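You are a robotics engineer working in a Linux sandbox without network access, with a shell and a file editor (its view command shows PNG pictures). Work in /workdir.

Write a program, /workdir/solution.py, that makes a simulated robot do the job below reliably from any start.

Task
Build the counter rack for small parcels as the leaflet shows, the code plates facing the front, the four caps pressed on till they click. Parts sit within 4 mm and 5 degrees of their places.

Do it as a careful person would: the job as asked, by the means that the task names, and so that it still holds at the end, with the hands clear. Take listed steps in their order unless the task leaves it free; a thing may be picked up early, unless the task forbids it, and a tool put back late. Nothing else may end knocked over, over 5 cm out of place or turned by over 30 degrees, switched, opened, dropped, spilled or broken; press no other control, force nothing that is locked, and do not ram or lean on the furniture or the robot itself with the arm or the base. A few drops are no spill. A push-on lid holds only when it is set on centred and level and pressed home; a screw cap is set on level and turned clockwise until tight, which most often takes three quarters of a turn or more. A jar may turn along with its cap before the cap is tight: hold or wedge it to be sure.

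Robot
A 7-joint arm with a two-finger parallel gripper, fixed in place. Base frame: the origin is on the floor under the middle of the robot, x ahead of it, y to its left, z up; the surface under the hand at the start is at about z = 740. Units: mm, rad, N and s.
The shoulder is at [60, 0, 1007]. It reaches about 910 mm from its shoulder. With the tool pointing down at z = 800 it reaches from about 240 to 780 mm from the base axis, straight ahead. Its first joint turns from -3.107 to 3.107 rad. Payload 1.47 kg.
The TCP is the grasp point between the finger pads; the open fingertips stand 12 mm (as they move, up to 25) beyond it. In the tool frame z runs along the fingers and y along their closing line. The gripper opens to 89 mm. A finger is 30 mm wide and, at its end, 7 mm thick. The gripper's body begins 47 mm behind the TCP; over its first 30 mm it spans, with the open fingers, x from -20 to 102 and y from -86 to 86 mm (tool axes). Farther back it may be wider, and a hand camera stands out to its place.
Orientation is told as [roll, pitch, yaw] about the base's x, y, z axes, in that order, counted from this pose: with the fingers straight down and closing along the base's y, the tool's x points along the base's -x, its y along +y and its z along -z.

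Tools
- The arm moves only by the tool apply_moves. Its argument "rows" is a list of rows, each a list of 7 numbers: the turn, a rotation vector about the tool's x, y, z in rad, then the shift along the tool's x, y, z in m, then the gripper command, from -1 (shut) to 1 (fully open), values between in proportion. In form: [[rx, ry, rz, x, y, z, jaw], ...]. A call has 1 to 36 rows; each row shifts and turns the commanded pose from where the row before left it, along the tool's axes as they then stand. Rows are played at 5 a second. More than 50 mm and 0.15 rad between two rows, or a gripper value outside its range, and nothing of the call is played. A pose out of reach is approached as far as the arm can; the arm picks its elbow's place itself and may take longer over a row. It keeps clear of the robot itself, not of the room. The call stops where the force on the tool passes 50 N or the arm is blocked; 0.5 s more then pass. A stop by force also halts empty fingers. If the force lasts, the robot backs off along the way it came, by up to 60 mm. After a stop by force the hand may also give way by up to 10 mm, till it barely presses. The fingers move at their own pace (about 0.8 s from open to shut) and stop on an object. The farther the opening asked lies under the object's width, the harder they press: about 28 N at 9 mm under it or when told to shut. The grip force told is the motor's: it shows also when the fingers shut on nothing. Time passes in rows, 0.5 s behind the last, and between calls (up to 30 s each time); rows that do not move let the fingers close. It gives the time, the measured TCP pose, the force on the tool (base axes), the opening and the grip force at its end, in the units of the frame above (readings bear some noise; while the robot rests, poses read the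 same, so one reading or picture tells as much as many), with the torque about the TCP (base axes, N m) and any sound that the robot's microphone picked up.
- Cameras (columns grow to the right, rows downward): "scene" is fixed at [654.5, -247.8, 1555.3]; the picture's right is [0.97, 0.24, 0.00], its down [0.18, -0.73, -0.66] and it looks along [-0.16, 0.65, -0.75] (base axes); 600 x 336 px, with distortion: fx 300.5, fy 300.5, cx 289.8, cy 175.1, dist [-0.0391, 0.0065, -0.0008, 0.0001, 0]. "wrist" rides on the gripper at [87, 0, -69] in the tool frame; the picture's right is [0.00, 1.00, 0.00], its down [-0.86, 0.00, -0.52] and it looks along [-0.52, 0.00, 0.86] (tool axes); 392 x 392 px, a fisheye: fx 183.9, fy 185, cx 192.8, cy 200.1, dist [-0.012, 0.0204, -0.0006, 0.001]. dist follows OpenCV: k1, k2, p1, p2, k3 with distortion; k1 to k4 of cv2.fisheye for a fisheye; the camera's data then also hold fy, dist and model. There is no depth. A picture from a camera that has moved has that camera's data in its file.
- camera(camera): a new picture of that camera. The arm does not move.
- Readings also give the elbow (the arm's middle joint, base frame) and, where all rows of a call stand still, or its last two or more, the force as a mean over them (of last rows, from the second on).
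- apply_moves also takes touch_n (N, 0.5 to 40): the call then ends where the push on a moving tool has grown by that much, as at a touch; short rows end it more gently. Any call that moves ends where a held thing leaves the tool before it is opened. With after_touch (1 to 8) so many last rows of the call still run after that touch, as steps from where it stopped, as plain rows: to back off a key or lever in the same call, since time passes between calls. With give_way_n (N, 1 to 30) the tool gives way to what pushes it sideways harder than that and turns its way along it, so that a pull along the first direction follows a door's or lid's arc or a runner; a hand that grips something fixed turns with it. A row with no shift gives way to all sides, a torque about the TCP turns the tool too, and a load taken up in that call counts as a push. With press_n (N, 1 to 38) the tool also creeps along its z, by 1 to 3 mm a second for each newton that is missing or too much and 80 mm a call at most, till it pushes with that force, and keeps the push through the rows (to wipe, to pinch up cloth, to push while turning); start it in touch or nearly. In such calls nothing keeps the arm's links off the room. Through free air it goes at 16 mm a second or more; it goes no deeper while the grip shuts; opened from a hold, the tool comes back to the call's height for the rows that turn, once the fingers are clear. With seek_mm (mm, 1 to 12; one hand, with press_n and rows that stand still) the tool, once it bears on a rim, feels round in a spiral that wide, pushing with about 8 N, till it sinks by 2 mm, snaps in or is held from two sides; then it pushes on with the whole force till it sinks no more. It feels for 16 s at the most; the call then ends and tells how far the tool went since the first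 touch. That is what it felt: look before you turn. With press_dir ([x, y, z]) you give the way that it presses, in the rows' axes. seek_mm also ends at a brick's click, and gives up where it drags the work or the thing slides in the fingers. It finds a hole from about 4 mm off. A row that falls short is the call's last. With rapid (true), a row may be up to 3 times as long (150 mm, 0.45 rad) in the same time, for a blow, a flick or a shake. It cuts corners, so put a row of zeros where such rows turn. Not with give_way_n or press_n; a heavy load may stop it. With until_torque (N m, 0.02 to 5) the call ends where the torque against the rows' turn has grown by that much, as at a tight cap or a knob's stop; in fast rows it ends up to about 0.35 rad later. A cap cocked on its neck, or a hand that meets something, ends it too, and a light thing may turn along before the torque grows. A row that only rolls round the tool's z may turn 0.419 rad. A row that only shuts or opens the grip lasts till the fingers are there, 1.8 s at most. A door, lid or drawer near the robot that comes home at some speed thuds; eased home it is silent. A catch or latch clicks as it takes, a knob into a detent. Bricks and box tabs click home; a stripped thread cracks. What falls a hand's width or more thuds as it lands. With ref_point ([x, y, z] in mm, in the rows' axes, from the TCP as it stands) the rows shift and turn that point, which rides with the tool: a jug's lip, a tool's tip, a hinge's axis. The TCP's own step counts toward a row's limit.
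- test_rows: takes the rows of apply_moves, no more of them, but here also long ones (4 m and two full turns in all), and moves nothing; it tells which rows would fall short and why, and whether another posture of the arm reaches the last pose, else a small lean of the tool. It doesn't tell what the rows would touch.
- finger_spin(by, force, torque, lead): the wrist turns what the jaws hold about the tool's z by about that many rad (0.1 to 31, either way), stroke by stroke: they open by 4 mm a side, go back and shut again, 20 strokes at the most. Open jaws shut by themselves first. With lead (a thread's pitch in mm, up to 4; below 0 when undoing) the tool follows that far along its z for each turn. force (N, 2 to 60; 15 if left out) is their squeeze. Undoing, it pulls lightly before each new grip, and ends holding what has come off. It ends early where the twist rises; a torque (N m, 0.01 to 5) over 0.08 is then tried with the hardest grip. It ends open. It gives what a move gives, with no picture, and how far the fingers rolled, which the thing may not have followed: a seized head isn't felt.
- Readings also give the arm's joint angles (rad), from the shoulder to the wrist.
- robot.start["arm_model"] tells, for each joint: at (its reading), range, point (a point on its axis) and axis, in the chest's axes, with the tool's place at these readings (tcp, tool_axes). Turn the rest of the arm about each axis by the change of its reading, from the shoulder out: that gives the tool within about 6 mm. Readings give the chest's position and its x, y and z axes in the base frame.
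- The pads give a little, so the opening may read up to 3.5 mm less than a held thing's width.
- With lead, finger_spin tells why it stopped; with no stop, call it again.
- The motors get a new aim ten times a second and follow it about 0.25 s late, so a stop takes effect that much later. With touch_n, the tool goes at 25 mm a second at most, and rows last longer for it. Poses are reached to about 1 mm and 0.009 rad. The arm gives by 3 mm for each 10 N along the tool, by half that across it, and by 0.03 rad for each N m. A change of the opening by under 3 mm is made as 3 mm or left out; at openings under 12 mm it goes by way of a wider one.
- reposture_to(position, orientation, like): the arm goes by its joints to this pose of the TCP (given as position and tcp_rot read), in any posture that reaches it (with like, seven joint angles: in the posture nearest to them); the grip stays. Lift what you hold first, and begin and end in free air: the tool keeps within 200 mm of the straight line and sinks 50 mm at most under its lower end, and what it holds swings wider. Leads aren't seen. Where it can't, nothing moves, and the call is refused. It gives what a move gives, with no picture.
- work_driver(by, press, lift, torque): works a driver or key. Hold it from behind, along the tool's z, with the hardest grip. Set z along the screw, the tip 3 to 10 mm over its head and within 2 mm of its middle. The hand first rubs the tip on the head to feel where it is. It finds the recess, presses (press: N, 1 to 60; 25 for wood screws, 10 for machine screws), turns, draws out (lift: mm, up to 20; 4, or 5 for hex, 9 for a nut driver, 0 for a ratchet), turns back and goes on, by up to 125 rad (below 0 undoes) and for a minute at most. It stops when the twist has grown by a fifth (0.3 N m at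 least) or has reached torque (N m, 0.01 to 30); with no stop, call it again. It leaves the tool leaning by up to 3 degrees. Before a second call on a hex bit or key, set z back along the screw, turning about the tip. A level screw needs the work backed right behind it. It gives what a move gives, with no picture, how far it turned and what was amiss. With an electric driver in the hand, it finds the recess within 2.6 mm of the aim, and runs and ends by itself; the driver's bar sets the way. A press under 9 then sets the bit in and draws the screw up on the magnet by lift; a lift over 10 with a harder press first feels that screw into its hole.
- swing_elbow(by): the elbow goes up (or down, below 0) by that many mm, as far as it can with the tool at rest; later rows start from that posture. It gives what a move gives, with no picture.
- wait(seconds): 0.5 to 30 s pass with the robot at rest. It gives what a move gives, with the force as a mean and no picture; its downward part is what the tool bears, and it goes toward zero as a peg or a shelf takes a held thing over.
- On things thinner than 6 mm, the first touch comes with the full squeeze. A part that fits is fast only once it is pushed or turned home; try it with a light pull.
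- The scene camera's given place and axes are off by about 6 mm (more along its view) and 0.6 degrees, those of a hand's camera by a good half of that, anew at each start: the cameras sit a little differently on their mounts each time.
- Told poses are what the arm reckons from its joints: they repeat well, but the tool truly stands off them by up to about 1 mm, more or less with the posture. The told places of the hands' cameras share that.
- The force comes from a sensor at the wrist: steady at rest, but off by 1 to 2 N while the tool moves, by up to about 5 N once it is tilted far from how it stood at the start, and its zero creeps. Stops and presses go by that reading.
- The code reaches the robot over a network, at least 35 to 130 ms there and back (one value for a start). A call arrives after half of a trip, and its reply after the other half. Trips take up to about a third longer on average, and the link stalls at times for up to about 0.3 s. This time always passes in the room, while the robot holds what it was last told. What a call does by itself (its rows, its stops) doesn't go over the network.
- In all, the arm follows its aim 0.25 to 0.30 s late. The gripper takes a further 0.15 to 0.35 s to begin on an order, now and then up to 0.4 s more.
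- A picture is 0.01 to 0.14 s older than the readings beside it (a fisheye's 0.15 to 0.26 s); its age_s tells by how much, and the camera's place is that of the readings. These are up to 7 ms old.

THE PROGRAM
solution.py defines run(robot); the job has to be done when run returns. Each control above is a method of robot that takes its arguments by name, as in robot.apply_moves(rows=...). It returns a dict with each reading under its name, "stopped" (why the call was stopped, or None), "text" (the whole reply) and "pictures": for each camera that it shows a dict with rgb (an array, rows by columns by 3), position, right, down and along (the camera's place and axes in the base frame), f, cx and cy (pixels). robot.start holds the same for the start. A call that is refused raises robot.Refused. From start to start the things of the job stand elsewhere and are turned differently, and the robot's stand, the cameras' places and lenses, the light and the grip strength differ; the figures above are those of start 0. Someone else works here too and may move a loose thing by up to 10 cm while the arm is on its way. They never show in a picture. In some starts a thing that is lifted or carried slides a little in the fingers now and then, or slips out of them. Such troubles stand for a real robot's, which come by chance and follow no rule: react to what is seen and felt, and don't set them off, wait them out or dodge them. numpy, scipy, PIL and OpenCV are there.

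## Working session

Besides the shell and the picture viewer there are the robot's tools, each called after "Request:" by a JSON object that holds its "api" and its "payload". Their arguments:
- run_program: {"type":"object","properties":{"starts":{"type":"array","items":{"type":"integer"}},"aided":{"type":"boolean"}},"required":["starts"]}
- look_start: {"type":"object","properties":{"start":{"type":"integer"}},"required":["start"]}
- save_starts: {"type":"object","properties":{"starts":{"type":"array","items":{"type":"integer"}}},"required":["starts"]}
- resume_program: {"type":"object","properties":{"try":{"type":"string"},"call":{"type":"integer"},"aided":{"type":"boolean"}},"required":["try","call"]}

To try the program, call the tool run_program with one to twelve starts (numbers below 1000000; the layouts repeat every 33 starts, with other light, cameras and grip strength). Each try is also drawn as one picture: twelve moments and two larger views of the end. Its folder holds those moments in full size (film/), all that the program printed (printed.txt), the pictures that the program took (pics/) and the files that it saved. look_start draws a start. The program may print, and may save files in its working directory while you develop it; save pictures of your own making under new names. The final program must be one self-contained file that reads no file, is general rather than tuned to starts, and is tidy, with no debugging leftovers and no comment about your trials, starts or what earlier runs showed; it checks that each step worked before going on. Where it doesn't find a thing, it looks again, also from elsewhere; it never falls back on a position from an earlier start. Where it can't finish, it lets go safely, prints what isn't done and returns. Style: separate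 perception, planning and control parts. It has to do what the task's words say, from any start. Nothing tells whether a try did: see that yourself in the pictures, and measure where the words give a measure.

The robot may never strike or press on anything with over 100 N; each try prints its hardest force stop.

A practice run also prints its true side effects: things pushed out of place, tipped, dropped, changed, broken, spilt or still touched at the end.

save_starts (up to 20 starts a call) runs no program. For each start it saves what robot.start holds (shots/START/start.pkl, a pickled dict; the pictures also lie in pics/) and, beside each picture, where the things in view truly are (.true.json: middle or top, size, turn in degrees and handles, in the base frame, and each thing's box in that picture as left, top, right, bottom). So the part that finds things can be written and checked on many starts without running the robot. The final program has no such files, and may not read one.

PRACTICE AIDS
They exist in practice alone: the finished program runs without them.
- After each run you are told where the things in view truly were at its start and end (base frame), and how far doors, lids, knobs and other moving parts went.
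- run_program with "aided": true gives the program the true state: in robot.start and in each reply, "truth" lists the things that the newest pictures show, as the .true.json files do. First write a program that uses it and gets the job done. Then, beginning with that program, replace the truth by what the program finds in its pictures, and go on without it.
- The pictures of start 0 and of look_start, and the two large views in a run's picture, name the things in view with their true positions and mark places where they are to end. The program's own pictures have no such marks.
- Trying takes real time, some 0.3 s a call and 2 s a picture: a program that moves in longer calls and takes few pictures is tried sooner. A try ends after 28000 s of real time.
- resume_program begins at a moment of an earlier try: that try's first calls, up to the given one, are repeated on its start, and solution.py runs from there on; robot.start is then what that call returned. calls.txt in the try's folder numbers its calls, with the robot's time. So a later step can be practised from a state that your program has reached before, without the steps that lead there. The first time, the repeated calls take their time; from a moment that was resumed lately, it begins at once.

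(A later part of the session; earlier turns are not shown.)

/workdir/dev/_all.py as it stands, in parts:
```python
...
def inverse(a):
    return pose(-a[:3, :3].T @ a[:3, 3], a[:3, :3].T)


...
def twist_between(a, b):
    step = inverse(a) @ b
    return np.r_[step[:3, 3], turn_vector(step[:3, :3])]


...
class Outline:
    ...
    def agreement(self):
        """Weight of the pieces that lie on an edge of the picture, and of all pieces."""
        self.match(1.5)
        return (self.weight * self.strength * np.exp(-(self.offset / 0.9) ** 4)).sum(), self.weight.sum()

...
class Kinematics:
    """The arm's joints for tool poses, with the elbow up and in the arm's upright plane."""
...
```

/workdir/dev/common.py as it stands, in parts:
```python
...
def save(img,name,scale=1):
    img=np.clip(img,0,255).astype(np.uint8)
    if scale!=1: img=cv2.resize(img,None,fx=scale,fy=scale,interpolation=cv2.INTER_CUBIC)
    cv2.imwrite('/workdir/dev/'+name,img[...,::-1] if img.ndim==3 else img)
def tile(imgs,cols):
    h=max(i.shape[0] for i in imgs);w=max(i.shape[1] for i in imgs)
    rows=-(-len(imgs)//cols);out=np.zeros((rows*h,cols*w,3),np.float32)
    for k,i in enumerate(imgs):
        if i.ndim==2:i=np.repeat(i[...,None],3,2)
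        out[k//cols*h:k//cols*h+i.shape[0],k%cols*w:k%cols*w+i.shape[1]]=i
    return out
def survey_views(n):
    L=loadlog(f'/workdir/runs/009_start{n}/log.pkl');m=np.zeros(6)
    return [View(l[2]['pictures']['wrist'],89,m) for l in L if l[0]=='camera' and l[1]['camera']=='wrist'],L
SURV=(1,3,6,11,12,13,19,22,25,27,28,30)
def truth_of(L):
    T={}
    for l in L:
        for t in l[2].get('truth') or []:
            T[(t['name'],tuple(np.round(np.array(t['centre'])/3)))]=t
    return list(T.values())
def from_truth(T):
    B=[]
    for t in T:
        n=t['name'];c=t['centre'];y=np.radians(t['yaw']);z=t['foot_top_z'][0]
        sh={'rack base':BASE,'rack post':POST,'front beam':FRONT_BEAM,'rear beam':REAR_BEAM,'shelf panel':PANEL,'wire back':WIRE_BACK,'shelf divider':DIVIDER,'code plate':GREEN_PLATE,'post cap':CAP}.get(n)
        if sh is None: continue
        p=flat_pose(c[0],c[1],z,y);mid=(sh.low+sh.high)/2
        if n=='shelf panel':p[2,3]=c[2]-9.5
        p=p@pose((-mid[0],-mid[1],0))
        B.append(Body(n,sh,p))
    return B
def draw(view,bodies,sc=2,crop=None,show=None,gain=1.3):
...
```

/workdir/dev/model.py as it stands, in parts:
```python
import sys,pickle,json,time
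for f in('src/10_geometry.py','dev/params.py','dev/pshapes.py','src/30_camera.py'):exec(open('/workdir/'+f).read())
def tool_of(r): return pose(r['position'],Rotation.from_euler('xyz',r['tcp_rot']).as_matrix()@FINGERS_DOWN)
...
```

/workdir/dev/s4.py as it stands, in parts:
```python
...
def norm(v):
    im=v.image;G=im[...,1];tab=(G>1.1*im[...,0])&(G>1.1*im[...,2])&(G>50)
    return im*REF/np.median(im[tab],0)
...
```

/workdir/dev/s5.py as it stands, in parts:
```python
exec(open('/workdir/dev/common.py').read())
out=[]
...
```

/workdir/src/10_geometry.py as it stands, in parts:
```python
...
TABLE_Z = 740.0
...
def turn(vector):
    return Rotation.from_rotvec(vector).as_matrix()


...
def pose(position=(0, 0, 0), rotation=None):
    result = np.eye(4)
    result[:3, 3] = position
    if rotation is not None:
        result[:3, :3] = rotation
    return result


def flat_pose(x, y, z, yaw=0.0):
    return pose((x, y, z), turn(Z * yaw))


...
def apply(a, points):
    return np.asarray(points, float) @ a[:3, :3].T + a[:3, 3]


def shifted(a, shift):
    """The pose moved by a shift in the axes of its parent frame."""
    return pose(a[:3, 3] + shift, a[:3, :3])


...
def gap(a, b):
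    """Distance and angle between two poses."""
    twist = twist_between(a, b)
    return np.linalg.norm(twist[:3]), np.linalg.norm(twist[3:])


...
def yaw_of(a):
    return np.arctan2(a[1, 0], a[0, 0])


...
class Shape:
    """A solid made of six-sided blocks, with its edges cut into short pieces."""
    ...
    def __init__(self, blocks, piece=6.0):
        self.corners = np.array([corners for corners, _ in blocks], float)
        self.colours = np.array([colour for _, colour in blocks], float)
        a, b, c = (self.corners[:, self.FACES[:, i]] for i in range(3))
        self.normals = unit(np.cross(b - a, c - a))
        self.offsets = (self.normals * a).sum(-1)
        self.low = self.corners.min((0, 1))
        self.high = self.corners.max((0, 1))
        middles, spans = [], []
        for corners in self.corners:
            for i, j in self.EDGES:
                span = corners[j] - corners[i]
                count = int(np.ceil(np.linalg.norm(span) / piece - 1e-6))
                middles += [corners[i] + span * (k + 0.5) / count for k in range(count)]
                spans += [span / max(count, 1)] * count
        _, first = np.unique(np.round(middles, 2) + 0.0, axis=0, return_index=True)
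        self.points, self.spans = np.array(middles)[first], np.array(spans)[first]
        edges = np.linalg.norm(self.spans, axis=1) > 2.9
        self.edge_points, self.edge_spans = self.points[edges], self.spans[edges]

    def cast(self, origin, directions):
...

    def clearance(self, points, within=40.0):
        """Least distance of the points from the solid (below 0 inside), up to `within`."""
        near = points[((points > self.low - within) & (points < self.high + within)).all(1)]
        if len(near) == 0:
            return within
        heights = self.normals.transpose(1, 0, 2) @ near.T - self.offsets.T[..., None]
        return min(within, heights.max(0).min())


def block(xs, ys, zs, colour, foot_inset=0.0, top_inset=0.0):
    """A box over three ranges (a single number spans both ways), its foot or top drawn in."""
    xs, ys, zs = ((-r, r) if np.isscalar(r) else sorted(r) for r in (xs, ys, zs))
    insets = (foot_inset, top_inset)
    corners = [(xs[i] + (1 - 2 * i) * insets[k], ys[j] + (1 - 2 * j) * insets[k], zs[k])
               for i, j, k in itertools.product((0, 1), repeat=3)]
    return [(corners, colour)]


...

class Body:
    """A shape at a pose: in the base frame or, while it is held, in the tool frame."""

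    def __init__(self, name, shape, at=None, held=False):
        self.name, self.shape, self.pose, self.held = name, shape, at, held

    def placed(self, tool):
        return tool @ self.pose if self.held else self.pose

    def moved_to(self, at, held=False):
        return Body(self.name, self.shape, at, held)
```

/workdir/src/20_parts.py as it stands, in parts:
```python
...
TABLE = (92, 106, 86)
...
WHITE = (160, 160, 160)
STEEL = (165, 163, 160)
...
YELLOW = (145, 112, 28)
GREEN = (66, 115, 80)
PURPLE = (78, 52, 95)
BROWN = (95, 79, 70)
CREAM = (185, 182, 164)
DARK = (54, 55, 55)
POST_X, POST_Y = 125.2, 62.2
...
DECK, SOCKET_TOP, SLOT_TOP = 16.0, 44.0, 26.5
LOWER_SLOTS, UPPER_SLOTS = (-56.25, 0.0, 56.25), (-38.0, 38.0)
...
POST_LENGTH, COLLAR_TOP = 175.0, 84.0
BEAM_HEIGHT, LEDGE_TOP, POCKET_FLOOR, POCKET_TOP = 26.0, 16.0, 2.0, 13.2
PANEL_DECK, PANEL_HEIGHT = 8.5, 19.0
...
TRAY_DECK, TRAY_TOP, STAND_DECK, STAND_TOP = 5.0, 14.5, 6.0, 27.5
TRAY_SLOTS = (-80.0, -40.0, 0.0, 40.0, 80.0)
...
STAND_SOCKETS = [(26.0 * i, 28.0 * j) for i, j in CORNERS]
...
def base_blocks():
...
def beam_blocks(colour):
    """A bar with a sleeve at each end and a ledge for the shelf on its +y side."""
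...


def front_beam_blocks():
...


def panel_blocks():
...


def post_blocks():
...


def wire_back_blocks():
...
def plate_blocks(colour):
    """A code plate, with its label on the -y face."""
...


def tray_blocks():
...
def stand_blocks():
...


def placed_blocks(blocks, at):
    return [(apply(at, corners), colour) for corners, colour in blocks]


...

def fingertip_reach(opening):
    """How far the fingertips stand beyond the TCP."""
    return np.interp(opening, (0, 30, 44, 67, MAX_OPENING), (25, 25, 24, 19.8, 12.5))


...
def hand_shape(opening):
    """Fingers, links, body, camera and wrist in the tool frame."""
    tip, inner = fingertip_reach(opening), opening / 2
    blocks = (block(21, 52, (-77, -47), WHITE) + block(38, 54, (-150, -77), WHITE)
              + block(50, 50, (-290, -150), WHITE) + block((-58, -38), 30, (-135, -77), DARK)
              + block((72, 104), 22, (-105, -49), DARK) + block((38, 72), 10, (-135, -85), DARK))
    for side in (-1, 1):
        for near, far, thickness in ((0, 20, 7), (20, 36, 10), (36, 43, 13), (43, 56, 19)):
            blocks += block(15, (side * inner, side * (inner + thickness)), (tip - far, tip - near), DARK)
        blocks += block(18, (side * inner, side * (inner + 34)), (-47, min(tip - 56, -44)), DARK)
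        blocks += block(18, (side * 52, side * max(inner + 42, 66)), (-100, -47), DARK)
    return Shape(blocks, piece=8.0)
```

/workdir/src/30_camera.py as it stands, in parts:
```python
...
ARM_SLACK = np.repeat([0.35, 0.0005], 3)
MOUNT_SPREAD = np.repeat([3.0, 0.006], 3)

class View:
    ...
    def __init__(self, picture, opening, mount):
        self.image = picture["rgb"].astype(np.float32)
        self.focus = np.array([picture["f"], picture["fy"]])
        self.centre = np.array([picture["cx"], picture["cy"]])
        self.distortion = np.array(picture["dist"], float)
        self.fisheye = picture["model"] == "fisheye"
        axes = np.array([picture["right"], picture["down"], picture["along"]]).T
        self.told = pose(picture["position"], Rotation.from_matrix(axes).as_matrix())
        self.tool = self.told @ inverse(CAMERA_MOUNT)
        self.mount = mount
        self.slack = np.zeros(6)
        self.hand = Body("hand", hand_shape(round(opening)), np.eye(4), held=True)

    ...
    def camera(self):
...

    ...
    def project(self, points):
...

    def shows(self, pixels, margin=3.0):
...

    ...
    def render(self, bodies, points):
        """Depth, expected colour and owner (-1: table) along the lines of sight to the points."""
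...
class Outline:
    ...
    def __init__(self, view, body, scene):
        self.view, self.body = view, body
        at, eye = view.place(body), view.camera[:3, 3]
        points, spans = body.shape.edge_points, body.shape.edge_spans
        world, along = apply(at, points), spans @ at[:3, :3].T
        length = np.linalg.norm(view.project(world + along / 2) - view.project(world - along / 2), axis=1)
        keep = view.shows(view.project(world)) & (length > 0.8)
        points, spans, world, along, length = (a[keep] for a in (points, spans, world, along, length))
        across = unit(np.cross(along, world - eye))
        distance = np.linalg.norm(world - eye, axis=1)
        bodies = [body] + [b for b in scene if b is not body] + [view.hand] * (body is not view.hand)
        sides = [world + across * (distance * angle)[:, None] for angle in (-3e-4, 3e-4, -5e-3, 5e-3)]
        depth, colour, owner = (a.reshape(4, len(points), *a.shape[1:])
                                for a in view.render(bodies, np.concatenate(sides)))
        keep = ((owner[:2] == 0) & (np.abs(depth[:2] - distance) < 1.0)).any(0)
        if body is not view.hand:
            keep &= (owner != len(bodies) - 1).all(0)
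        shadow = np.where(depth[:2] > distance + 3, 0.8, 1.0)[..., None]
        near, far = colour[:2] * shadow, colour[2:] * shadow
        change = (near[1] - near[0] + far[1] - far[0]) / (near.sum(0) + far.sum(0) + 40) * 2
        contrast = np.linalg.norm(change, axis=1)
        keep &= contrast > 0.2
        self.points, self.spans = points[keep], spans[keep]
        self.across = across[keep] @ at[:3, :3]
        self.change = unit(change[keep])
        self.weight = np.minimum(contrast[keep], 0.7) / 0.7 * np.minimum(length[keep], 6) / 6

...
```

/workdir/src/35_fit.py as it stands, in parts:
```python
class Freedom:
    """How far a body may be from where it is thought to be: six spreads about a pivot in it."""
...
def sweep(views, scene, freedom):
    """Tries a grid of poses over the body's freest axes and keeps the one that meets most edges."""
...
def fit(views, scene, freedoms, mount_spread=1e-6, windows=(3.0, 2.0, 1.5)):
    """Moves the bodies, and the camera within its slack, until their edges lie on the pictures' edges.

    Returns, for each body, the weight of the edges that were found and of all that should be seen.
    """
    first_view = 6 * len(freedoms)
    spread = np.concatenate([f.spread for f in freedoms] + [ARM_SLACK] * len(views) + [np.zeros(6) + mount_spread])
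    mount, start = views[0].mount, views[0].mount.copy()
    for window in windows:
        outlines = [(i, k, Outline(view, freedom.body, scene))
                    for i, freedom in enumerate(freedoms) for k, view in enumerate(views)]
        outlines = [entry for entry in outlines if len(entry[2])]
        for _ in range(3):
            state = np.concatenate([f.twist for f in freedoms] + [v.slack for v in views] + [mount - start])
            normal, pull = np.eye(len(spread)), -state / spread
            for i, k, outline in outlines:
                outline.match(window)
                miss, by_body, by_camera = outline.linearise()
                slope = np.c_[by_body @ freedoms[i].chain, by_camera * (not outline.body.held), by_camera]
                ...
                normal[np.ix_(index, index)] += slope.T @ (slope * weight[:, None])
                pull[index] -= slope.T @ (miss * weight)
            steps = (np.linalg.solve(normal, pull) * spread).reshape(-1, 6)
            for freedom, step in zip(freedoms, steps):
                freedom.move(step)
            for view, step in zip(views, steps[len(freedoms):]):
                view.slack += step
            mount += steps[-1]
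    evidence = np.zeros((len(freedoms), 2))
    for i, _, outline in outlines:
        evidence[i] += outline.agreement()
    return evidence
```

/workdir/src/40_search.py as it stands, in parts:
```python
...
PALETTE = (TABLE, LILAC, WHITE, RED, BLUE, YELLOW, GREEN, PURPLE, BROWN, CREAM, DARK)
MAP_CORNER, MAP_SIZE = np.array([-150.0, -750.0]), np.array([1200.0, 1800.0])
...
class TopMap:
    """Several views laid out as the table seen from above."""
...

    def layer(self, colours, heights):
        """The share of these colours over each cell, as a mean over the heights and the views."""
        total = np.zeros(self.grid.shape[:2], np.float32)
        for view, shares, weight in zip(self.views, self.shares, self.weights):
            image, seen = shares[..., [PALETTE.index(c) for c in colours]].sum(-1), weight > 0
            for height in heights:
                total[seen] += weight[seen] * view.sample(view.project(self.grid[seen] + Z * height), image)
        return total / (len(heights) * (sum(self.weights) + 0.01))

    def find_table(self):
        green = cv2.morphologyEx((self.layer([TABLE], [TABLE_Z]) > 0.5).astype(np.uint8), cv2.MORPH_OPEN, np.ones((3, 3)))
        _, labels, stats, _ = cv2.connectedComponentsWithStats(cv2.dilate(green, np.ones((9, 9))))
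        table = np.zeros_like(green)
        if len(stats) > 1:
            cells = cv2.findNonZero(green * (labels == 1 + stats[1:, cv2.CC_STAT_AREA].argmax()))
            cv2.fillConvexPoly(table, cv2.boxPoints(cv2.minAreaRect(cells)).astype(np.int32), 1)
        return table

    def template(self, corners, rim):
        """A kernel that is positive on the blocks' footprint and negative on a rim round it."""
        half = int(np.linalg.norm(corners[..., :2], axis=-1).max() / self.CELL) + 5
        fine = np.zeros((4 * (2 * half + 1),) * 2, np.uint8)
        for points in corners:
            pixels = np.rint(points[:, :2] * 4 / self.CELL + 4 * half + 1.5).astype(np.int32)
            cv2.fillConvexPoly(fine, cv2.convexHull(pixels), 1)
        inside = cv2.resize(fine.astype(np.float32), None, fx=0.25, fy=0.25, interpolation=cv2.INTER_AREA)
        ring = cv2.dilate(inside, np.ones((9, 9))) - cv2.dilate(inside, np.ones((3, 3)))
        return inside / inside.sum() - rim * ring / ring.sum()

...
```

View /workdir/dev/a.png

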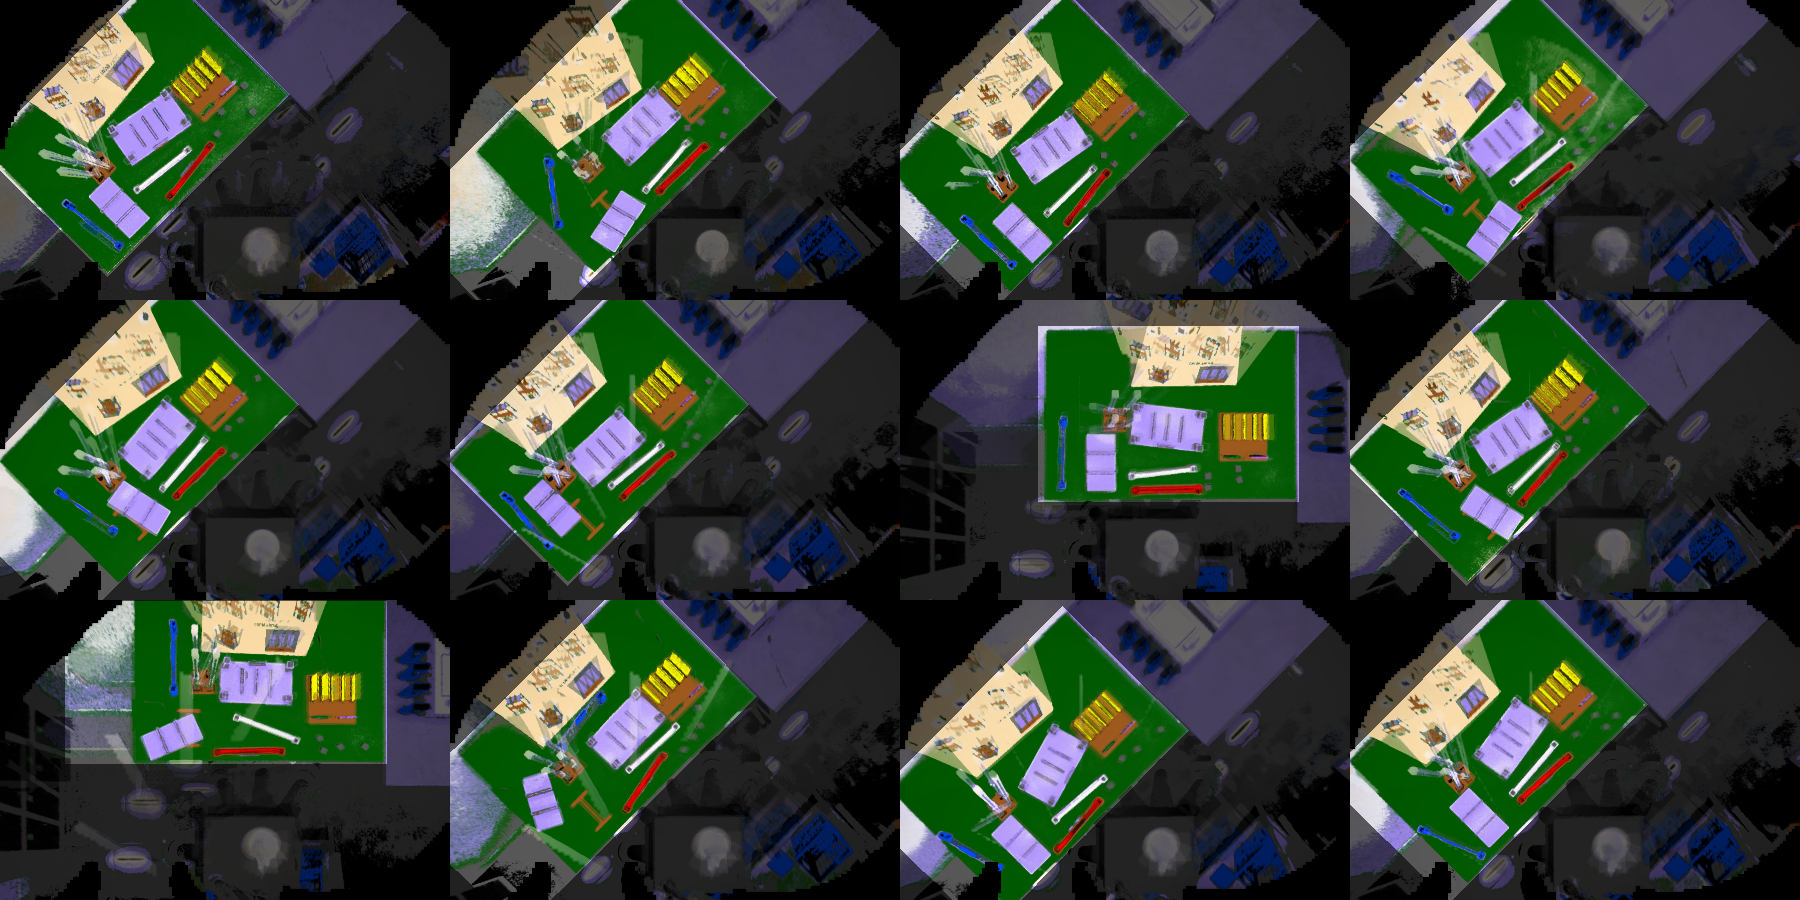

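```bash
cd /workdir; python - <<'EOF'
s=open('src/20_parts.py').read()
a=s.index('def placed_blocks');b=s.index('def fingertip_reach')
s=s[:a]+'''def placed_blocks(blocks, places):
    return [(apply(at, corners), colour) for at in places for corners, colour in blocks]


def leaflet_blocks():
    strips = [b for z in range(0, 297, 27) for b in block(210, 1.5, (z, z + 27), CREAM)]
    return placed_blocks(strips, [pose(rotation=turn(X * -0.47))])


class Grip:
    """A place for the fingers: the top of the part there, with y along the closing line."""

    def __init__(self, x, y, z, across, width, depths):
        self.at = flat_pose(x, y, z, 0 if across is Y else np.pi / 2)
        self.width, self.depths = width, depths


class Kind:
    """A kind of thing: its shape, the turns that leave it the same, and where it can be gripped."""

    def __init__(self, name, blocks, turns=1, grips=(), handles=(), stencil=None, piece=6.0):
        self.name, self.shape, self.grips, self.handles = name, Shape(blocks, piece), grips, handles
        self.symmetries = [flat_pose(0, 0, 0, 2 * np.pi * k / turns) for k in range(turns)]
        self.stencil = stencil or [b for b in blocks if b[1] == blocks[0][1]]


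BEAM_GRIPS = [Grip(x, 0, BEAM_HEIGHT, Y, 11.8, (8.5,)) for x in (0, -25, 25)]
PLATE_GRIPS = [Grip(0, 0, 36, Y, 3.9, (17, 10))]
DIVIDER_BLOCKS = block(1.55, 50, (0, 46), YELLOW)

BASE = Kind("base", base_blocks(), handles=[Grip(x, 0, SLOT_TOP, X, 11.2, (9,)) for x in LOWER_SLOTS])
FRONT_BEAM = Kind("front beam", front_beam_blocks(), 1, BEAM_GRIPS)
REAR_BEAM = Kind("rear beam", beam_blocks(WHITE), 1, BEAM_GRIPS)
PANEL = Kind("shelf panel", panel_blocks(), 2, [Grip(x, 0, PANEL_HEIGHT, X, 11.4, (9,)) for x in UPPER_SLOTS])
POST = Kind("post", post_blocks(), 4, [Grip(0, 0, POST_LENGTH, across, 15.8, (34,)) for across in (X, Y)])
WIRE_BACK = Kind("wire back", wire_back_blocks(), 2, [Grip(x, 0, 52, Y, 8, (19,)) for x in (0, -15, 15)],
                 [Grip(x, 0, 33.5, Y, 23.8, (22,)) for x in (-POST_X, POST_X)])
DIVIDER = Kind("divider", DIVIDER_BLOCKS, 2, [Grip(0, y, 46, X, 3.1, (22,)) for y in (0, -20, 20)])
GREEN_PLATE = Kind("green code plate", plate_blocks(GREEN), 1, PLATE_GRIPS)
PURPLE_PLATE = Kind("purple code plate", plate_blocks(PURPLE), 1, PLATE_GRIPS)
CAP = Kind("cap", block(11.3, 11.3, (0, 14.3), DARK), 4, [Grip(0, 0, 14.3, across, 22.6, (11.5,)) for across in (X, Y)],
           piece=4.0)

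TRAY = Kind("tray", tray_blocks(), stencil=block(97, (-139, -60), (0, 8), BROWN) + block(85, 52, (5, 50), YELLOW))
STAND = Kind("stand", stand_blocks(), 2, stencil=block(46, 48, (0, STAND_TOP), BROWN))
LEAFLET = Kind("leaflet", leaflet_blocks(), piece=12.0,
               stencil=block(208, (0, 30), (0, 1), CREAM) + block(240, (-30, 0), (0, 1), TABLE)
               + block((215, 240), 30, (0, 1), TABLE) + block((-240, -215), 30, (0, 1), TABLE))
CONTENTS = {TRAY: [(DIVIDER, flat_pose(x, 0, TRAY_DECK)) for x in TRAY_SLOTS],
            STAND: [(POST, flat_pose(x, y, STAND_DECK)) for x, y in STAND_SOCKETS]}


'''+s[b:]
s=s.replace('''    return Shape(blocks, piece=8.0)
''','''    return Shape(blocks, piece=8.0)


class Body:
    """A thing at a pose: in the base frame or, while it is held, in the tool frame."""

    def __init__(self, kind, at, held=False, shape=None):
        self.kind, self.shape, self.pose, self.held = kind, shape or kind.shape, at, held

    @property
    def middle(self):
        return apply(self.pose, (self.shape.low + self.shape.high) / 2)
''')
open('src/20_parts.py','w').write(s)
s=open('src/10_geometry.py').read()
s=s[:s.index('class Body:')]
a=s.index('    def clearance(self');b=s.index('def block(')
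s=s[:a]+'''    @functools.cached_property
    def skin(self):
        """Points all over the blocks' faces."""
        points = []
        for corners in self.corners:
            sides = corners[[4, 2, 1]] - corners[0]
            shares = [np.linspace(0, 1, int(length / 7) + 2) for length in np.linalg.norm(sides, axis=1)]
            grid = np.stack(np.meshgrid(*shares), -1).reshape(-1, 3)
            points.append(corners[0] + grid[((grid == 0) | (grid == 1)).any(1)] @ sides)
        return np.concatenate(points)


'''+s[b:]
s=s.replace('''        self.points, self.spans = np.array(middles)[first], np.array(spans)[first]
        edges = np.linalg.norm(self.spans, axis=1) > 2.9
        self.edge_points, self.edge_spans = self.points[edges], self.spans[edges]
''','''        first = first[np.linalg.norm(np.array(spans)[first], axis=1) > 2.9]
        self.edge_points, self.edge_spans = np.array(middles)[first], np.array(spans)[first]
''')
open('src/10_geometry.py','w').write(s)
s=open('src/30_camera.py').read()
s=s.replace('Body("hand", hand_shape(round(opening)), np.eye(4), held=True)','Body(None, np.eye(4), True, hand_shape(round(opening)))')
s=s.replace('''        if body is not view.hand:
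            keep &= (owner != len(bodies) - 1).all(0)
''','''        keep &= (owner != len(bodies) - 1).all(0)
''').replace('+ [view.hand] * (body is not view.hand)','+ [view.hand]')
s=s.replace('MOUNT_SPREAD = np.repeat([3.0, 0.006], 3)','MOUNT_SPREAD = np.repeat([3.5, 0.007], 3)')
open('src/30_camera.py','w').write(s)
s=open('src/35_fit.py').read()
s=s.replace('''    mount, start = views[0].mount, views[0].mount.copy()
''','''    mount, start = views[0].mount, views[0].mount.copy()
    for view in views:
        view.slack = np.zeros(6)
''')
open('src/35_fit.py','w').write(s)
s=open('src/40_search.py').read()
a=s.index('    def template(self')
s=s[:a]+'''    def footprint(self, corners, origin, size):
        """The share of each cell that lies under the blocks, in a grid of that origin and size."""
        fine = np.zeros(4 * np.array(size), np.uint8)
        for points in corners:
            pixels = np.rint((points[:, :2] - origin) * 4 / self.CELL + 1.5).astype(np.int32)
            cv2.fillConvexPoly(fine, cv2.convexHull(pixels), 1)
        return cv2.resize(fine.astype(np.float32), size[::-1], interpolation=cv2.INTER_AREA)

    def kernel(self, corners, rim):
        """Positive on the blocks' footprint and negative on a rim round it."""
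        half = int(np.linalg.norm(corners[..., :2], axis=-1).max() / self.CELL) + 5
        inside = self.footprint(corners, -half * self.CELL, (2 * half + 1,) * 2)
        ring = cv2.dilate(inside, np.ones((9, 9))) - cv2.dilate(inside, np.ones((3, 3)))
        return inside / inside.sum() - rim * ring / ring.sum()

    def candidates(self, kind, rest, count, taken):
        """The likeliest (score, pose) of a thing that lies as in `rest`, away from the bodies in `taken`."""
        free = self.table.astype(np.float32)
        for body in taken:
            free *= 1 - self.footprint(apply(body.pose, body.shape.corners), MAP_CORNER, free.shape)
        colours = sorted({colour for _, colour in kind.stencil})
        groups = [apply(rest, [corners for corners, own in kind.stencil if own == colour]) for colour in colours]
        radius = max(np.linalg.norm(corners[..., :2], axis=-1).max() for corners in groups)
        yaws = np.arange(0, 2 * np.pi if len(colours) > 1 else np.pi, min(0.26, 8 / radius))
        scores = np.zeros((len(yaws), *free.shape), np.float32)
        for colour, corners in zip(colours, groups):
            low, high = corners[..., 2].min(), corners[..., 2].max()
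            layer = self.layer(colour, low + (high - low) * np.array([0.15, 0.5, 0.85])) * free / len(colours)
            for score, yaw in zip(scores, yaws):
                kernel = self.kernel(corners @ turn(Z * yaw).T, rim=len(colours) == 1)
                score += cv2.filter2D(layer, -1, kernel, borderType=cv2.BORDER_CONSTANT)
        best, found = scores.max(0), []
        while len(found) < count and best.max() > 0.1:
            row, column = np.unravel_index(best.argmax(), best.shape)
            x, y, _ = self.grid[row, column]
            found.append((best[row, column], flat_pose(x, y, 0, yaws[scores[:, row, column].argmax()]) @ rest))
            cv2.circle(best, (int(column), int(row)), int(np.clip(0.3 * radius, 20, 40) / self.CELL), 0, -1)
        return found


'''
s=s.replace('''    def layer(self, colours, heights):
        """The share of these colours over each cell, as a mean over the heights and the views."""''','''    def layer(self, colour, heights):
        """The share of a colour over each cell, as a mean over the heights and the views."""''')
s=s.replace("shares[..., [PALETTE.index(c) for c in colours]].sum(-1), weight > 0","shares[..., PALETTE.index(WHITE if colour == STEEL else colour)].copy(), weight > 0")
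s=s.replace("self.layer([TABLE], [TABLE_Z])","self.layer(TABLE, [TABLE_Z])")
open('src/40_search.py','w').write(s)
EOF
cat > src/45_scene.py <<'EOF'
# ======================================================================================
# Perception: where everything is
# ======================================================================================

ON_TABLE = flat_pose(0, 0, TABLE_Z)
HALF_TURN = flat_pose(0, 0, 0, np.pi)
ROUGH = (4.0, 4.0, 0.2, 0.001, 0.001, 0.025)
ASKEW = (4.0, 4.0, 5.0, 0.06, 0.06, 0.025)
STANDING = (1.5, 1.5, 0.2, 0.001, 0.001, 0.01)
IN_SLOT = (1.5, 1.5, 0.4, 0.015, 0.015, 0.015)
IN_HAND = (2.0, 0.6, 2.0, 0.006, 0.03, 0.006)
GOOD_SHARE = 0.45


def share_of(evidence):
    return evidence[..., 0] / (evidence[..., 1] + 2)


def nearest_views(views, body, count=2):
    """The views that show the body largest."""
    def size(view):
        points = apply(body.pose, body.shape.edge_points[::5])
        seen = view.shows(view.project(points)) & (view.render([view.hand], points)[2] < 0)
        return seen.mean() / np.linalg.norm(body.middle - view.camera[:3, 3])
    return sorted(views, key=size, reverse=True)[:count]


def refine(views, scene, body, spread, pivot=np.eye(4)):
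    """Fits one body from some way off; returns the share of its edges that the pictures confirm."""
    freedom = Freedom(body, spread, pivot)
    sweep(views, scene, freedom)
    return share_of(fit(views, scene, [freedom])[0])


class Scene:
    """The bodies on the table, as far as the pictures have shown them."""

    def __init__(self):
        self.bodies, self.table = [], None

    def of(self, kind):
        return [body for body in self.bodies if body.kind is kind]

    def without(self, *bodies):
        return [body for body in self.bodies if body not in bodies]

    def judge(self, views, kind, at):
        """The bodies of a thing fitted near that pose (a holder comes with its parts), and their share."""
        contents = CONTENTS.get(kind, [])
        blocks = kind.shape.blocks + [b for part, place in contents for b in placed_blocks(part.shape.blocks, [place])]
        whole = Body(kind, at, shape=Shape(blocks) if contents else None)
        views = nearest_views(views, whole)
        share = refine(views, self.bodies, whole, ASKEW if kind is PANEL else ROUGH)
        if kind is PANEL:
            share = refine(views, self.bodies, whole, ASKEW)
        return share, [Body(kind, whole.pose)] + [Body(part, whole.pose @ place) for part, place in contents]

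    def find(self, top, kind, wanted=1):
        """Adds up to so many things of a kind from the map; returns how many it found."""
        rest = shifted(ON_TABLE, Z * 10) if kind is PANEL else ON_TABLE
        turns = {BASE: (0, np.pi), FRONT_BEAM: (0, np.pi), REAR_BEAM: (0, np.pi), STAND: (0, np.pi / 2)}.get(kind, (0,))
        judged = []
        for score, at in top.candidates(kind, rest, 2 * wanted + 1, self.bodies):
            for angle in turns:
                share, bodies = self.judge(top.views, kind, at @ flat_pose(0, 0, 0, angle))
                judged.append((share + score, share, bodies))
        found = []
        for _, share, bodies in sorted(judged, key=lambda entry: -entry[0]):
            if share > 0.35 and len(found) < wanted and all(gap(bodies[0].pose, at)[0] > 20 for at in found):
                found.append(bodies[0].pose)
                self.bodies += bodies
        return len(found)


EOF
sed -i 's/        self.corners = np.array(\[corners for corners, _ in blocks\], float)/        self.blocks = blocks\n&/' src/10_geometry.py
python - <<'EOF'
s=open('/workdir/dev/common.py').read()
s=s.replace("p=flat_pose(c[0],c[1],z,y);mid=(sh.low+sh.high)/2","p=flat_pose(c[0],c[1],z,y);mid=(sh.shape.low+sh.shape.high)/2").replace("B.append(Body(n,sh,p))","B.append(Body(sh,p))")
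s+='''
def compare(b,B):
    """error of body b against the nearest true one of its kind: dx,dy,dz,dyaw(deg)"""
    k=GREEN_PLATE if b.kind is PURPLE_PLATE else b.kind
    T=[t for t in B if t.kind is k]
    if not T: return None
    t=min(T,key=lambda t:np.linalg.norm(t.middle-b.middle));n=len(b.kind.symmetries)
    d=(np.degrees(yaw_of(b.pose)-yaw_of(t.pose))+180/n)%(360/n)-180/n
    return np.r_[b.middle-t.middle,d]
'''
open('/workdir/dev/common.py','w').write(s)
EOF
cat > dev/s6.py <<'EOF'
exec(open('/workdir/dev/common.py').read())
out=[]
J=Scene.judge
def judge(s,v,k,a):
    r=J(s,v,k,a);LOG.append(round(float(r[0]),2));return r
Scene.judge=judge
for n in ([int(a) for a in sys.argv[1:]] or SURV):
    V,L=survey_views(n);B=from_truth(truth_of(L));t=time.time()
    M=TopMap(V);S=Scene();print('---',n)
    for kind,w in((BASE,1),(LEAFLET,1),(TRAY,1),(PANEL,1),(FRONT_BEAM,1),(REAR_BEAM,1),(WIRE_BACK,1),(STAND,1),(CAP,4)):
        LOG=[];c=S.find(M,kind,w)
        if kind is BASE: fit(V,S.bodies,[Freedom(S.bodies[0],ROUGH)],MOUNT_SPREAD)
        k2={TRAY:DIVIDER,STAND:POST}.get(kind,kind)
        E=[compare(b,B) for b in S.of(k2)];E=[e for e in E if e is not None and (kind is not CAP or np.abs(e).max()<20)]
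        print(kind.name[:6],c,LOG,np.abs(E).max(0).round() if E else '',end='; ')
    print(round(time.time()-t,1))
    out.append(draw(nearest_views(V,S.of(BASE)[0],1)[0],S.bodies,1,crop=(0,0,392,320)))
save(tile(out,4),'a.png')
EOF
python dev/s6.py
```

```text
--- 1
base 1 [0.74, 0.77, 0.28, 0.3, 0.31, 0.32] [2. 3. 0. 0.]; leafle 1 [0.87, 0.54, 0.52] ; tray 1 [0.63, 0.21, 0.22] [4. 4. 0. 0.]; shelf  1 [0.76, 0.26, 0.29] [0. 4. 0. 0.]; front  1 [0.77, 0.37, 0.45, 0.32, 0.46, 0.32] [1. 3. 0. 1.]; rear b 1 [0.88, 0.71, 0.59, 0.46, 0.54, 0.44] [1. 3. 0. 0.]; wire b 1 [0.81, 0.49, 0.39] [1. 5. 0. 0.]; stand 1 [0.7, 0.45, 0.26, 0.27, 0.25, 0.27] [2. 5. 0. 0.]; cap 4 [0.79, 0.74, 0.75, 0.73, 0.27, 0.14, 0.11, 0.18, 0.15] ; 18.8
--- 3
base 1 [0.66, 0.7, 0.25, 0.28, 0.23, 0.26] [3. 4. 0. 0.]; leafle 1 [0.87, 0.44, 0.48] ; tray 1 [0.48, 0.15, 0.18] [3. 5. 0. 0.]; shelf  1 [0.81, 0.2, 0.26] [3. 0. 0. 0.]; front  1 [0.59, 0.79, 0.35, 0.46, 0.36, 0.51] [1. 1. 0. 0.]; rear b 1 [0.79, 0.37, 0.46, 0.21, 0.43, 0.19] [3. 2. 0. 0.]; wire b 1 [0.56, 0.32, 0.22] [5. 1. 0. 1.]; stand 1 [0.63, 0.38, 0.2, 0.18, 0.21, 0.2] [4. 3. 0. 0.]; cap 4 [0.7, 0.69, 0.74, 0.65, 0.12, 0.14, 0.06, 0.24, 0.13] [ 2.  3.  0. 10.]; 18.0
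--- 6
base 1 [0.78, 0.7, 0.26, 0.23, 0.12, 0.12] [0. 2. 0. 0.]; leafle 1 [0.85, 0.44, 0.45] ; tray 1 [0.49, 0.19, 0.21] [2. 2. 0. 0.]; shelf  1 [0.75, 0.25, 0.24] [1. 2. 0. 0.]; front  1 [0.55, 0.72, 0.34, 0.46, 0.32, 0.45] [0. 2. 0. 0.]; rear b 1 [0.89, 0.57, 0.55, 0.3, 0.55, 0.31] [0. 2. 0. 0.]; wire b 1 [0.66, 0.36, 0.45] [1. 2. 0. 0.]; stand 1 [0.69, 0.46, 0.22, 0.19, 0.26, 0.31] [0. 3. 0. 0.]; cap 4 [0.77, 0.67, 0.84, 0.28, 0.77, 0.29, 0.53, 0.26, 0.32] ; 15.8
--- 11
base 1 [0.42, 0.44, 0.2, 0.2, 0.29, 0.29] [3. 6. 0. 0.]; leafle 1 [0.74, 0.36, 0.35] ; tray 1 [0.52, 0.17, 0.15] [6. 4. 0. 0.]; shelf  1 [0.67, 0.3, 0.25] [4. 4. 7. 1.]; front  1 [0.43, 0.58, 0.27, 0.35, 0.28, 0.39] [7. 5. 0. 0.]; rear b 1 [0.76, 0.42, 0.51, 0.36, 0.5, 0.36] [6. 4. 0. 0.]; wire b 1 [0.46, 0.21, 0.22] [3. 6. 0. 1.]; stand 1 [0.38, 0.45, 0.16, 0.18, 0.18, 0.16] [4. 4. 0. 1.]; cap 4 [0.33, 0.35, 0.45, 0.54, 0.35, 0.24, 0.24, 0.17, 0.1] ; 15.9
--- 12
base 1 [0.61, 0.65, 0.24, 0.25, 0.22, 0.25] [2. 1. 0. 0.]; leafle 1 [0.87, 0.47, 0.49] ; tray 1 [0.43, 0.14, 0.15] [2. 1. 0. 0.]; shelf  1 [0.61, 0.23, 0.21] [1. 1. 2. 0.]; front  1 [0.53, 0.61, 0.31, 0.39, 0.32, 0.33] [1. 1. 0. 0.]; rear b 1 [0.79, 0.33, 0.53, 0.22, 0.5, 0.38] [2. 1. 0. 0.]; wire b 1 [0.6, 0.09, 0.2] [0. 3. 0. 0.]; stand 1 [0.33, 0.54, 0.16, 0.16, 0.16, 0.17] [2. 3. 0. 0.]; cap 4 [0.68, 0.56, 0.76, 0.73, 0.05, 0.13, 0.15, 0.23, 0.3] ; 15.7
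--- 13
base 1 [0.64, 0.69, 0.22, 0.26, 0.35, 0.37] [3. 1. 0. 0.]; leafle 1 [0.83, 0.44, 0.44] ; tray 1 [0.57, 0.17, 0.16] [5. 2. 0. 0.]; shelf  1 [0.79, 0.26, 0.19] [3. 1. 2. 0.]; front  1 [0.6, 0.74, 0.4, 0.47, 0.36, 0.47] [3. 1. 0. 0.]; rear b 1 [0.92, 0.46, 0.54, 0.34, 0.55, 0.36] [2. 1. 0. 0.]; wire b 1 [0.6, 0.27, 0.2] [2. 2. 0. 1.]; stand 1 [0.36, 0.61, 0.16, 0.17, 0.21, 0.19] [3. 3. 0. 0.]; cap 4 [0.78, 0.8, 0.75, 0.56, 0.14, 0.14, 0.13, 0.08, 0.12] [2. 0. 0. 8.]; 14.9
--- 19
base 1 [0.66, 0.71, 0.2, 0.21, 0.21, 0.22] [1. 0. 0. 1.]; leafle 1 [0.83, 0.43, 0.47] ; tray 1 [0.49, 0.14, 0.2] [2. 1. 0. 0.]; shelf  1 [0.74, 0.21, 0.2] [1. 2. 0. 0.]; front  1 [0.71, 0.85, 0.43, 0.56, 0.41, 0.49] [0. 0. 0. 0.]; rear b 1 [0.85, 0.44, 0.5, 0.28, 0.47, 0.24] [1. 0. 0. 0.]; wire b 1 [0.63, 0.22, 0.28] [2. 2. 0. 0.]; stand 1 [0.38, 0.58, 0.17, 0.17, 0.2, 0.23] [2. 1. 0. 0.]; cap 4 [0.79, 0.78, 0.52, 0.79, 0.27, 0.11, 0.2, 0.24, 0.22] ; 15.7
--- 22
base 1 [0.65, 0.69, 0.22, 0.23, 0.22, 0.23] [4. 1. 0. 0.]; leafle 1 [0.81, 0.45, 0.46] ; tray 1 [0.49, 0.18, 0.19] [6. 1. 0. 1.]; shelf  1 [0.71, 0.25, 0.27] [2. 2. 2. 0.]; front  1 [0.6, 0.74, 0.38, 0.49, 0.39, 0.52] [3. 1. 0. 0.]; rear b 1 [0.95, 0.61, 0.59, 0.39, 0.58, 0.41] [4. 1. 0. 0.]; wire b 1 [0.8, 0.43, 0.2] [3. 3. 0. 0.]; stand 1 [0.4, 0.61, 0.2, 0.18, 0.18, 0.2] [4. 3. 0. 0.]; cap 4 [0.83, 0.73, 0.8, 0.62, 0.14, 0.11, 0.07, 0.09, 0.11] ; 15.8
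--- 25
base 1 [0.71, 0.6, 0.27, 0.24, 0.26, 0.23] [3. 3. 0. 0.]; leafle 1 [0.87, 0.56, 0.56] ; tray 1 [0.51, 0.15, 0.2] [1. 2. 0. 0.]; shelf  1 [0.79, 0.19, 0.21] [4. 0. 1. 0.]; front  1 [0.6, 0.71, 0.34, 0.45, 0.36, 0.42] [2. 1. 0. 1.]; rear b 1 [0.54, 0.82, 0.25, 0.48, 0.41, 0.48] [2. 2. 0. 0.]; wire b 1 [0.65, 0.36, 0.35] [4. 1. 0. 0.]; stand 1 [0.6, 0.45, 0.2, 0.19, 0.28, 0.24] [4. 2. 0. 0.]; cap 4 [0.67, 0.65, 0.75, 0.81, 0.23, 0.22, 0.3, 0.26, 0.21] ; 15.5
--- 27
base 1 [0.44, 0.48, 0.26, 0.26, 0.2, 0.21] [3. 7. 0. 0.]; leafle 1 [0.69, 0.45, 0.16] ; tray 1 [0.55, 0.18, 0.21] [8. 5. 0. 0.]; shelf  1 [0.82, 0.35, 0.23] [3. 9. 2. 1.]; front  1 [0.53, 0.71, 0.3, 0.46, 0.32, 0.45] [2. 7. 0. 0.]; rear b 1 [0.84, 0.46, 0.52, 0.37, 0.57, 0.4] [6. 4. 0. 0.]; wire b 1 [0.59, 0.15, 0.23] [3. 7. 0. 0.]; stand 1 [0.44, 0.66, 0.21, 0.19, 0.18, 0.18] [4. 8. 0. 0.]; cap 4 [0.49, 0.75, 0.6, 0.7, 0.04, 0.29, 0.23, 0.03, 0.07] [ 8.  2.  0. 16.]; 16.1
--- 28
base 1 [0.5, 0.55, 0.13, 0.16, 0.19, 0.21] [1. 2. 0. 0.]; leafle 1 [0.84, 0.52, 0.51] ; tray 1 [0.41, 0.12, 0.17] [1. 4. 0. 0.]; shelf  1 [0.57, 0.26, 0.2] [1. 1. 1. 0.]; front  1 [0.64, 0.39, 0.31, 0.23, 0.32, 0.25] [1. 2. 0. 0.]; rear b 1 [0.5, 0.73, 0.25, 0.51, 0.26, 0.5] [0. 0. 0. 0.]; wire b 1 [0.46, 0.2, 0.27] [2. 2. 0. 1.]; stand 1 [0.53, 0.36, 0.15, 0.14, 0.13, 0.11] [2. 2. 0. 1.]; cap 4 [0.74, 0.76, 0.45, 0.46, 0.12, 0.34, 0.02, 0.17, 0.09] [0. 1. 0. 5.]; 15.0
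--- 30
base 1 [0.47, 0.43, 0.26, 0.25, 0.26, 0.26] [1. 9. 0. 0.]; leafle 1 [0.76, 0.39, 0.38] ; tray 1 [0.5, 0.14, 0.18] [6. 8. 0. 0.]; shelf  1 [0.64, 0.23, 0.2] [1. 8. 2. 0.]; front  1 [0.46, 0.56, 0.27, 0.35, 0.29, 0.38] [3. 8. 0. 0.]; rear b 1 [0.77, 0.44, 0.49, 0.37, 0.5, 0.4] [4. 7. 0. 0.]; wire b 1 [0.59, 0.25, 0.28] [1. 8. 0. 0.]; stand 1 [0.4, 0.53, 0.15, 0.16, 0.15, 0.16] [1. 9. 0. 0.]; cap 4 [0.71, 0.48, 0.59, 0.42, 0.11, 0.32, 0.17, 0.19, 0.25] [ 6.  5.  0. 10.]; 15.3
```

```bash
cd /workdir; python - <<'EOF'
s=open('src/35_fit.py').read()
s=s.replace('''    for view in views:
        view.slack = np.zeros(6)
''','')
s=s.replace('''    evidence = np.zeros((len(freedoms), 2))
    for i, _, outline in outlines:
        evidence[i] += outline.agreement()
    return evidence
''','''    evidence = np.zeros((len(freedoms), 2))
    for i, _, outline in outlines:
        evidence[i] += outline.agreement()
    for view in views:
        view.slack = np.zeros(6)
    return evidence[:, 0] / (evidence[:, 1] + 2)
''').replace("Returns, for each body, the weight of the edges that were found and of all that should be seen.","Returns, for each body, the share of its edges that the pictures confirm.")
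s+='''def refine(views, scene, body, spread, pivot=np.eye(4)):
    """Fits one body from some way off; returns the share of its edges that the pictures confirm."""
    freedom = Freedom(body, spread, pivot)
    sweep(views, scene, freedom)
    return fit(views, scene, [freedom])[0]


def calibrate(views, scene, body):
    """Finds how the camera sits on its mount from views of one body on the table."""
    others = [other for other in scene if other is not body]
    for view in views:
        seen = Body(body.kind, body.pose)
        if refine([view], others, seen, (6, 6, 4, 0.007, 0.007, 0.015)) > 0.4:
            view.slack = twist_between(view.told, body.pose @ inverse(seen.pose) @ view.camera) - view.mount
    return fit(views, scene, [Freedom(body, (10, 10, 0.1, 1e-4, 1e-4, 0.03))], MOUNT_SPREAD, (3.0, 2.0, 1.5, 1.5))[0]


'''
open('src/35_fit.py','w').write(s)
s=open('src/45_scene.py').read()
a=s.index('def share_of');b=s.index('def nearest_views')
s=s[:a]+s[b:]
a=s.index('def refine');b=s.index('class Scene')
s=s[:a]+s[b:]
s=s.replace('''                judged.append((share + score, share, bodies))
''','''                judged.append((share + score, share, bodies))
            if wanted == 1 and max(entry[1] for entry in judged) > 0.6:
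                break
''')
open('src/45_scene.py','w').write(s)
EOF
python - <<'EOF'
exec(open('/workdir/dev/common.py').read())
st=pickle.load(open('/workdir/shots/0/start.pkl','rb'));k=Kinematics(st)
print(k.limits.T,k.span);print(apply(inverse(k.tool),k.points))
for n in range(33):
    T=json.load(open(f'/workdir/shots/{n}/pics/000_scene.true.json'))['things']
    line=f'{n:2d} '
    for t in T:
        if t['name'] in('wire back','rack base','shelf panel'):
            c=np.array(t['centre'][:2])-[60,0];b=np.degrees(np.arctan2(c[1],c[0]))
            line+=f"{t['name'][-5:]} r={np.linalg.norm(c):.0f} b={b:.0f} rel={(t['yaw']-b+90)%180-90:.0f} t={t['tilt']} | "
    r=[np.linalg.norm(np.array(t['centre'][:2])-[60,0]) for t in T if t['name']=='shelf divider']
    r2=[np.linalg.norm(np.array(t['centre'][:2])-[60,0]) for t in T if t['name']=='rack post']
    print(line,'div',np.round(max(r,default=0)),'post',np.round(max(r2,default=0)))
EOF
```

```text
[[-3.05 -2.02 -3.05 -0.05 -3.05 -1.66 -3.05]
 [ 3.05  2.06  3.05  3.16  3.05  3.11  3.05]] 648.7752922999764
[[ 350.98 -101.98   69.28]
 [ 350.98 -101.98   69.28]
 [ 388.65 -264.74 -171.45]
 [ 345.82 -243.01 -192.77]
 [  58.77  -48.11 -246.8 ]
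 [  58.77  -48.11 -246.8 ]
 [   0.02    0.05 -149.8 ]]
 0  base r=581 b=45 rel=88 t=0 | panel r=538 b=77 rel=-32 t=0 |  back r=850 b=75 rel=-14 t=0 |  div 700.0 post 703.0
 1  base r=644 b=43 rel=82 t=0 | panel r=581 b=75 rel=-30 t=0 |  back r=663 b=83 rel=-32 t=0 |  div 743.0 post 751.0
 2  base r=589 b=32 rel=-77 t=0 | panel r=492 b=67 rel=-22 t=0 |  back r=673 b=76 rel=-22 t=0 |  div 758.0 post 674.0
 3  base r=559 b=31 rel=-77 t=0 | panel r=395 b=75 rel=72 t=7 |  back r=668 b=72 rel=-63 t=0 |  div 718.0 post 625.0
 4  base r=540 b=46 rel=-89 t=0 | panel r=496 b=80 rel=-35 t=0 |  back r=615 b=88 rel=-28 t=0 |  div 659.0 post 658.0
 5  base r=599 b=44 rel=90 t=0 | panel r=527 b=75 rel=-26 t=0 |  back r=649 b=89 rel=-39 t=0 |  div 700.0 post 703.0
 6  base r=595 b=48 rel=77 t=0 | panel r=562 b=84 rel=-40 t=0 |  back r=688 b=88 rel=-42 t=0 |  div 676.0 post 724.0
 7  base r=612 b=56 rel=88 t=0 | panel r=597 b=85 rel=-40 t=0 |  back r=803 b=85 rel=-44 t=0 |  div 654.0 post 746.0
 8  base r=624 b=38 rel=-81 t=0 | panel r=513 b=73 rel=-28 t=0 |  back r=658 b=77 rel=-43 t=0 |  div 728.0 post 687.0
 9  base r=580 b=40 rel=-85 t=0 | panel r=513 b=73 rel=-28 t=0 |  back r=613 b=81 rel=-32 t=0 |  div 728.0 post 687.0
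10  base r=552 b=51 rel=-84 t=0 | panel r=527 b=85 rel=-40 t=0 |  back r=649 b=91 rel=-59 t=0 |  div 632.0 post 678.0
11  base r=608 b=45 rel=85 t=0 | panel r=475 b=83 rel=61 t=9 |  back r=785 b=74 rel=-16 t=0 |  div 700.0 post 703.0
12  base r=598 b=45 rel=-86 t=0 | panel r=512 b=72 rel=-15 t=10 |  back r=705 b=79 rel=-24 t=0 |  div 700.0 post 703.0
13  base r=574 b=47 rel=85 t=0 | panel r=656 b=76 rel=-31 t=5 |  back r=734 b=82 rel=-41 t=0 |  div 700.0 post 703.0
14  base r=591 b=46 rel=87 t=0 | panel r=538 b=77 rel=-32 t=0 |  back r=683 b=82 rel=-20 t=0 |  div 700.0 post 703.0
15  base r=550 b=38 rel=88 t=0 | panel r=469 b=75 rel=-30 t=0 |  back r=702 b=75 rel=-28 t=0 |  div 687.0 post 639.0
16  base r=538 b=36 rel=-88 t=0 | panel r=469 b=75 rel=-30 t=0 |  back r=596 b=82 rel=-24 t=0 |  div 687.0 post 639.0
17  base r=510 b=51 rel=82 t=0 | panel r=527 b=85 rel=-40 t=0 |  back r=676 b=86 rel=-47 t=0 |  div 632.0 post 678.0
18  base r=531 b=29 rel=-73 t=0 | panel r=427 b=64 rel=-19 t=0 |  back r=728 b=63 rel=-10 t=0 |  div 752.0 post 615.0
19  base r=479 b=-3 rel=87 t=0 | panel r=417 b=36 rel=-36 t=0 |  back r=543 b=47 rel=-49 t=0 |  div 630.0 post 579.0
20  base r=595 b=33 rel=-74 t=0 | panel r=467 b=69 rel=-22 t=0 |  back r=772 b=67 rel=7 t=0 |  div 758.0 post 674.0
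21  base r=561 b=51 rel=84 t=0 | panel r=527 b=85 rel=-40 t=0 |  back r=739 b=85 rel=-19 t=0 |  div 632.0 post 678.0
22  base r=591 b=43 rel=81 t=0 | panel r=497 b=75 rel=-19 t=0 |  back r=727 b=80 rel=-30 t=0 |  div 700.0 post 703.0
23  base r=585 b=27 rel=-70 t=0 | panel r=427 b=64 rel=-19 t=0 |  back r=733 b=65 rel=-36 t=0 |  div 752.0 post 615.0
24  base r=574 b=38 rel=-88 t=0 | panel r=513 b=73 rel=-28 t=0 |  back r=629 b=82 rel=-12 t=0 |  div 728.0 post 687.0
25  base r=653 b=2 rel=86 t=0 | panel r=564 b=40 rel=73 t=7 |  back r=822 b=25 rel=-25 t=0 |  div 725.0 post 737.0
26  base r=542 b=46 rel=-83 t=0 | panel r=496 b=80 rel=-35 t=0 |  back r=617 b=88 rel=-44 t=0 |  div 659.0 post 658.0
27  base r=574 b=36 rel=-79 t=0 | panel r=700 b=75 rel=-58 t=0 |  back r=716 b=46 rel=-85 t=0 |  div 728.0 post 687.0
28  base r=541 b=53 rel=-82 t=0 | panel r=560 b=89 rel=-44 t=0 |  back r=755 b=91 rel=-32 t=0 |  div 608.0 post 703.0
29  base r=583 b=43 rel=89 t=0 | panel r=538 b=77 rel=-32 t=0 |  back r=782 b=79 rel=-37 t=0 |  div 700.0 post 703.0
30  base r=586 b=43 rel=-79 t=0 | panel r=538 b=77 rel=-32 t=0 |  back r=631 b=88 rel=-21 t=0 |  div 700.0 post 703.0
31  base r=567 b=41 rel=-87 t=0 | panel r=513 b=73 rel=-28 t=0 |  back r=672 b=80 rel=-43 t=0 |  div 728.0 post 687.0
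32  base r=615 b=37 rel=-77 t=0 | panel r=492 b=67 rel=-22 t=0 |  back r=567 b=79 rel=-20 t=0 |  div 758.0 post 674.0
```

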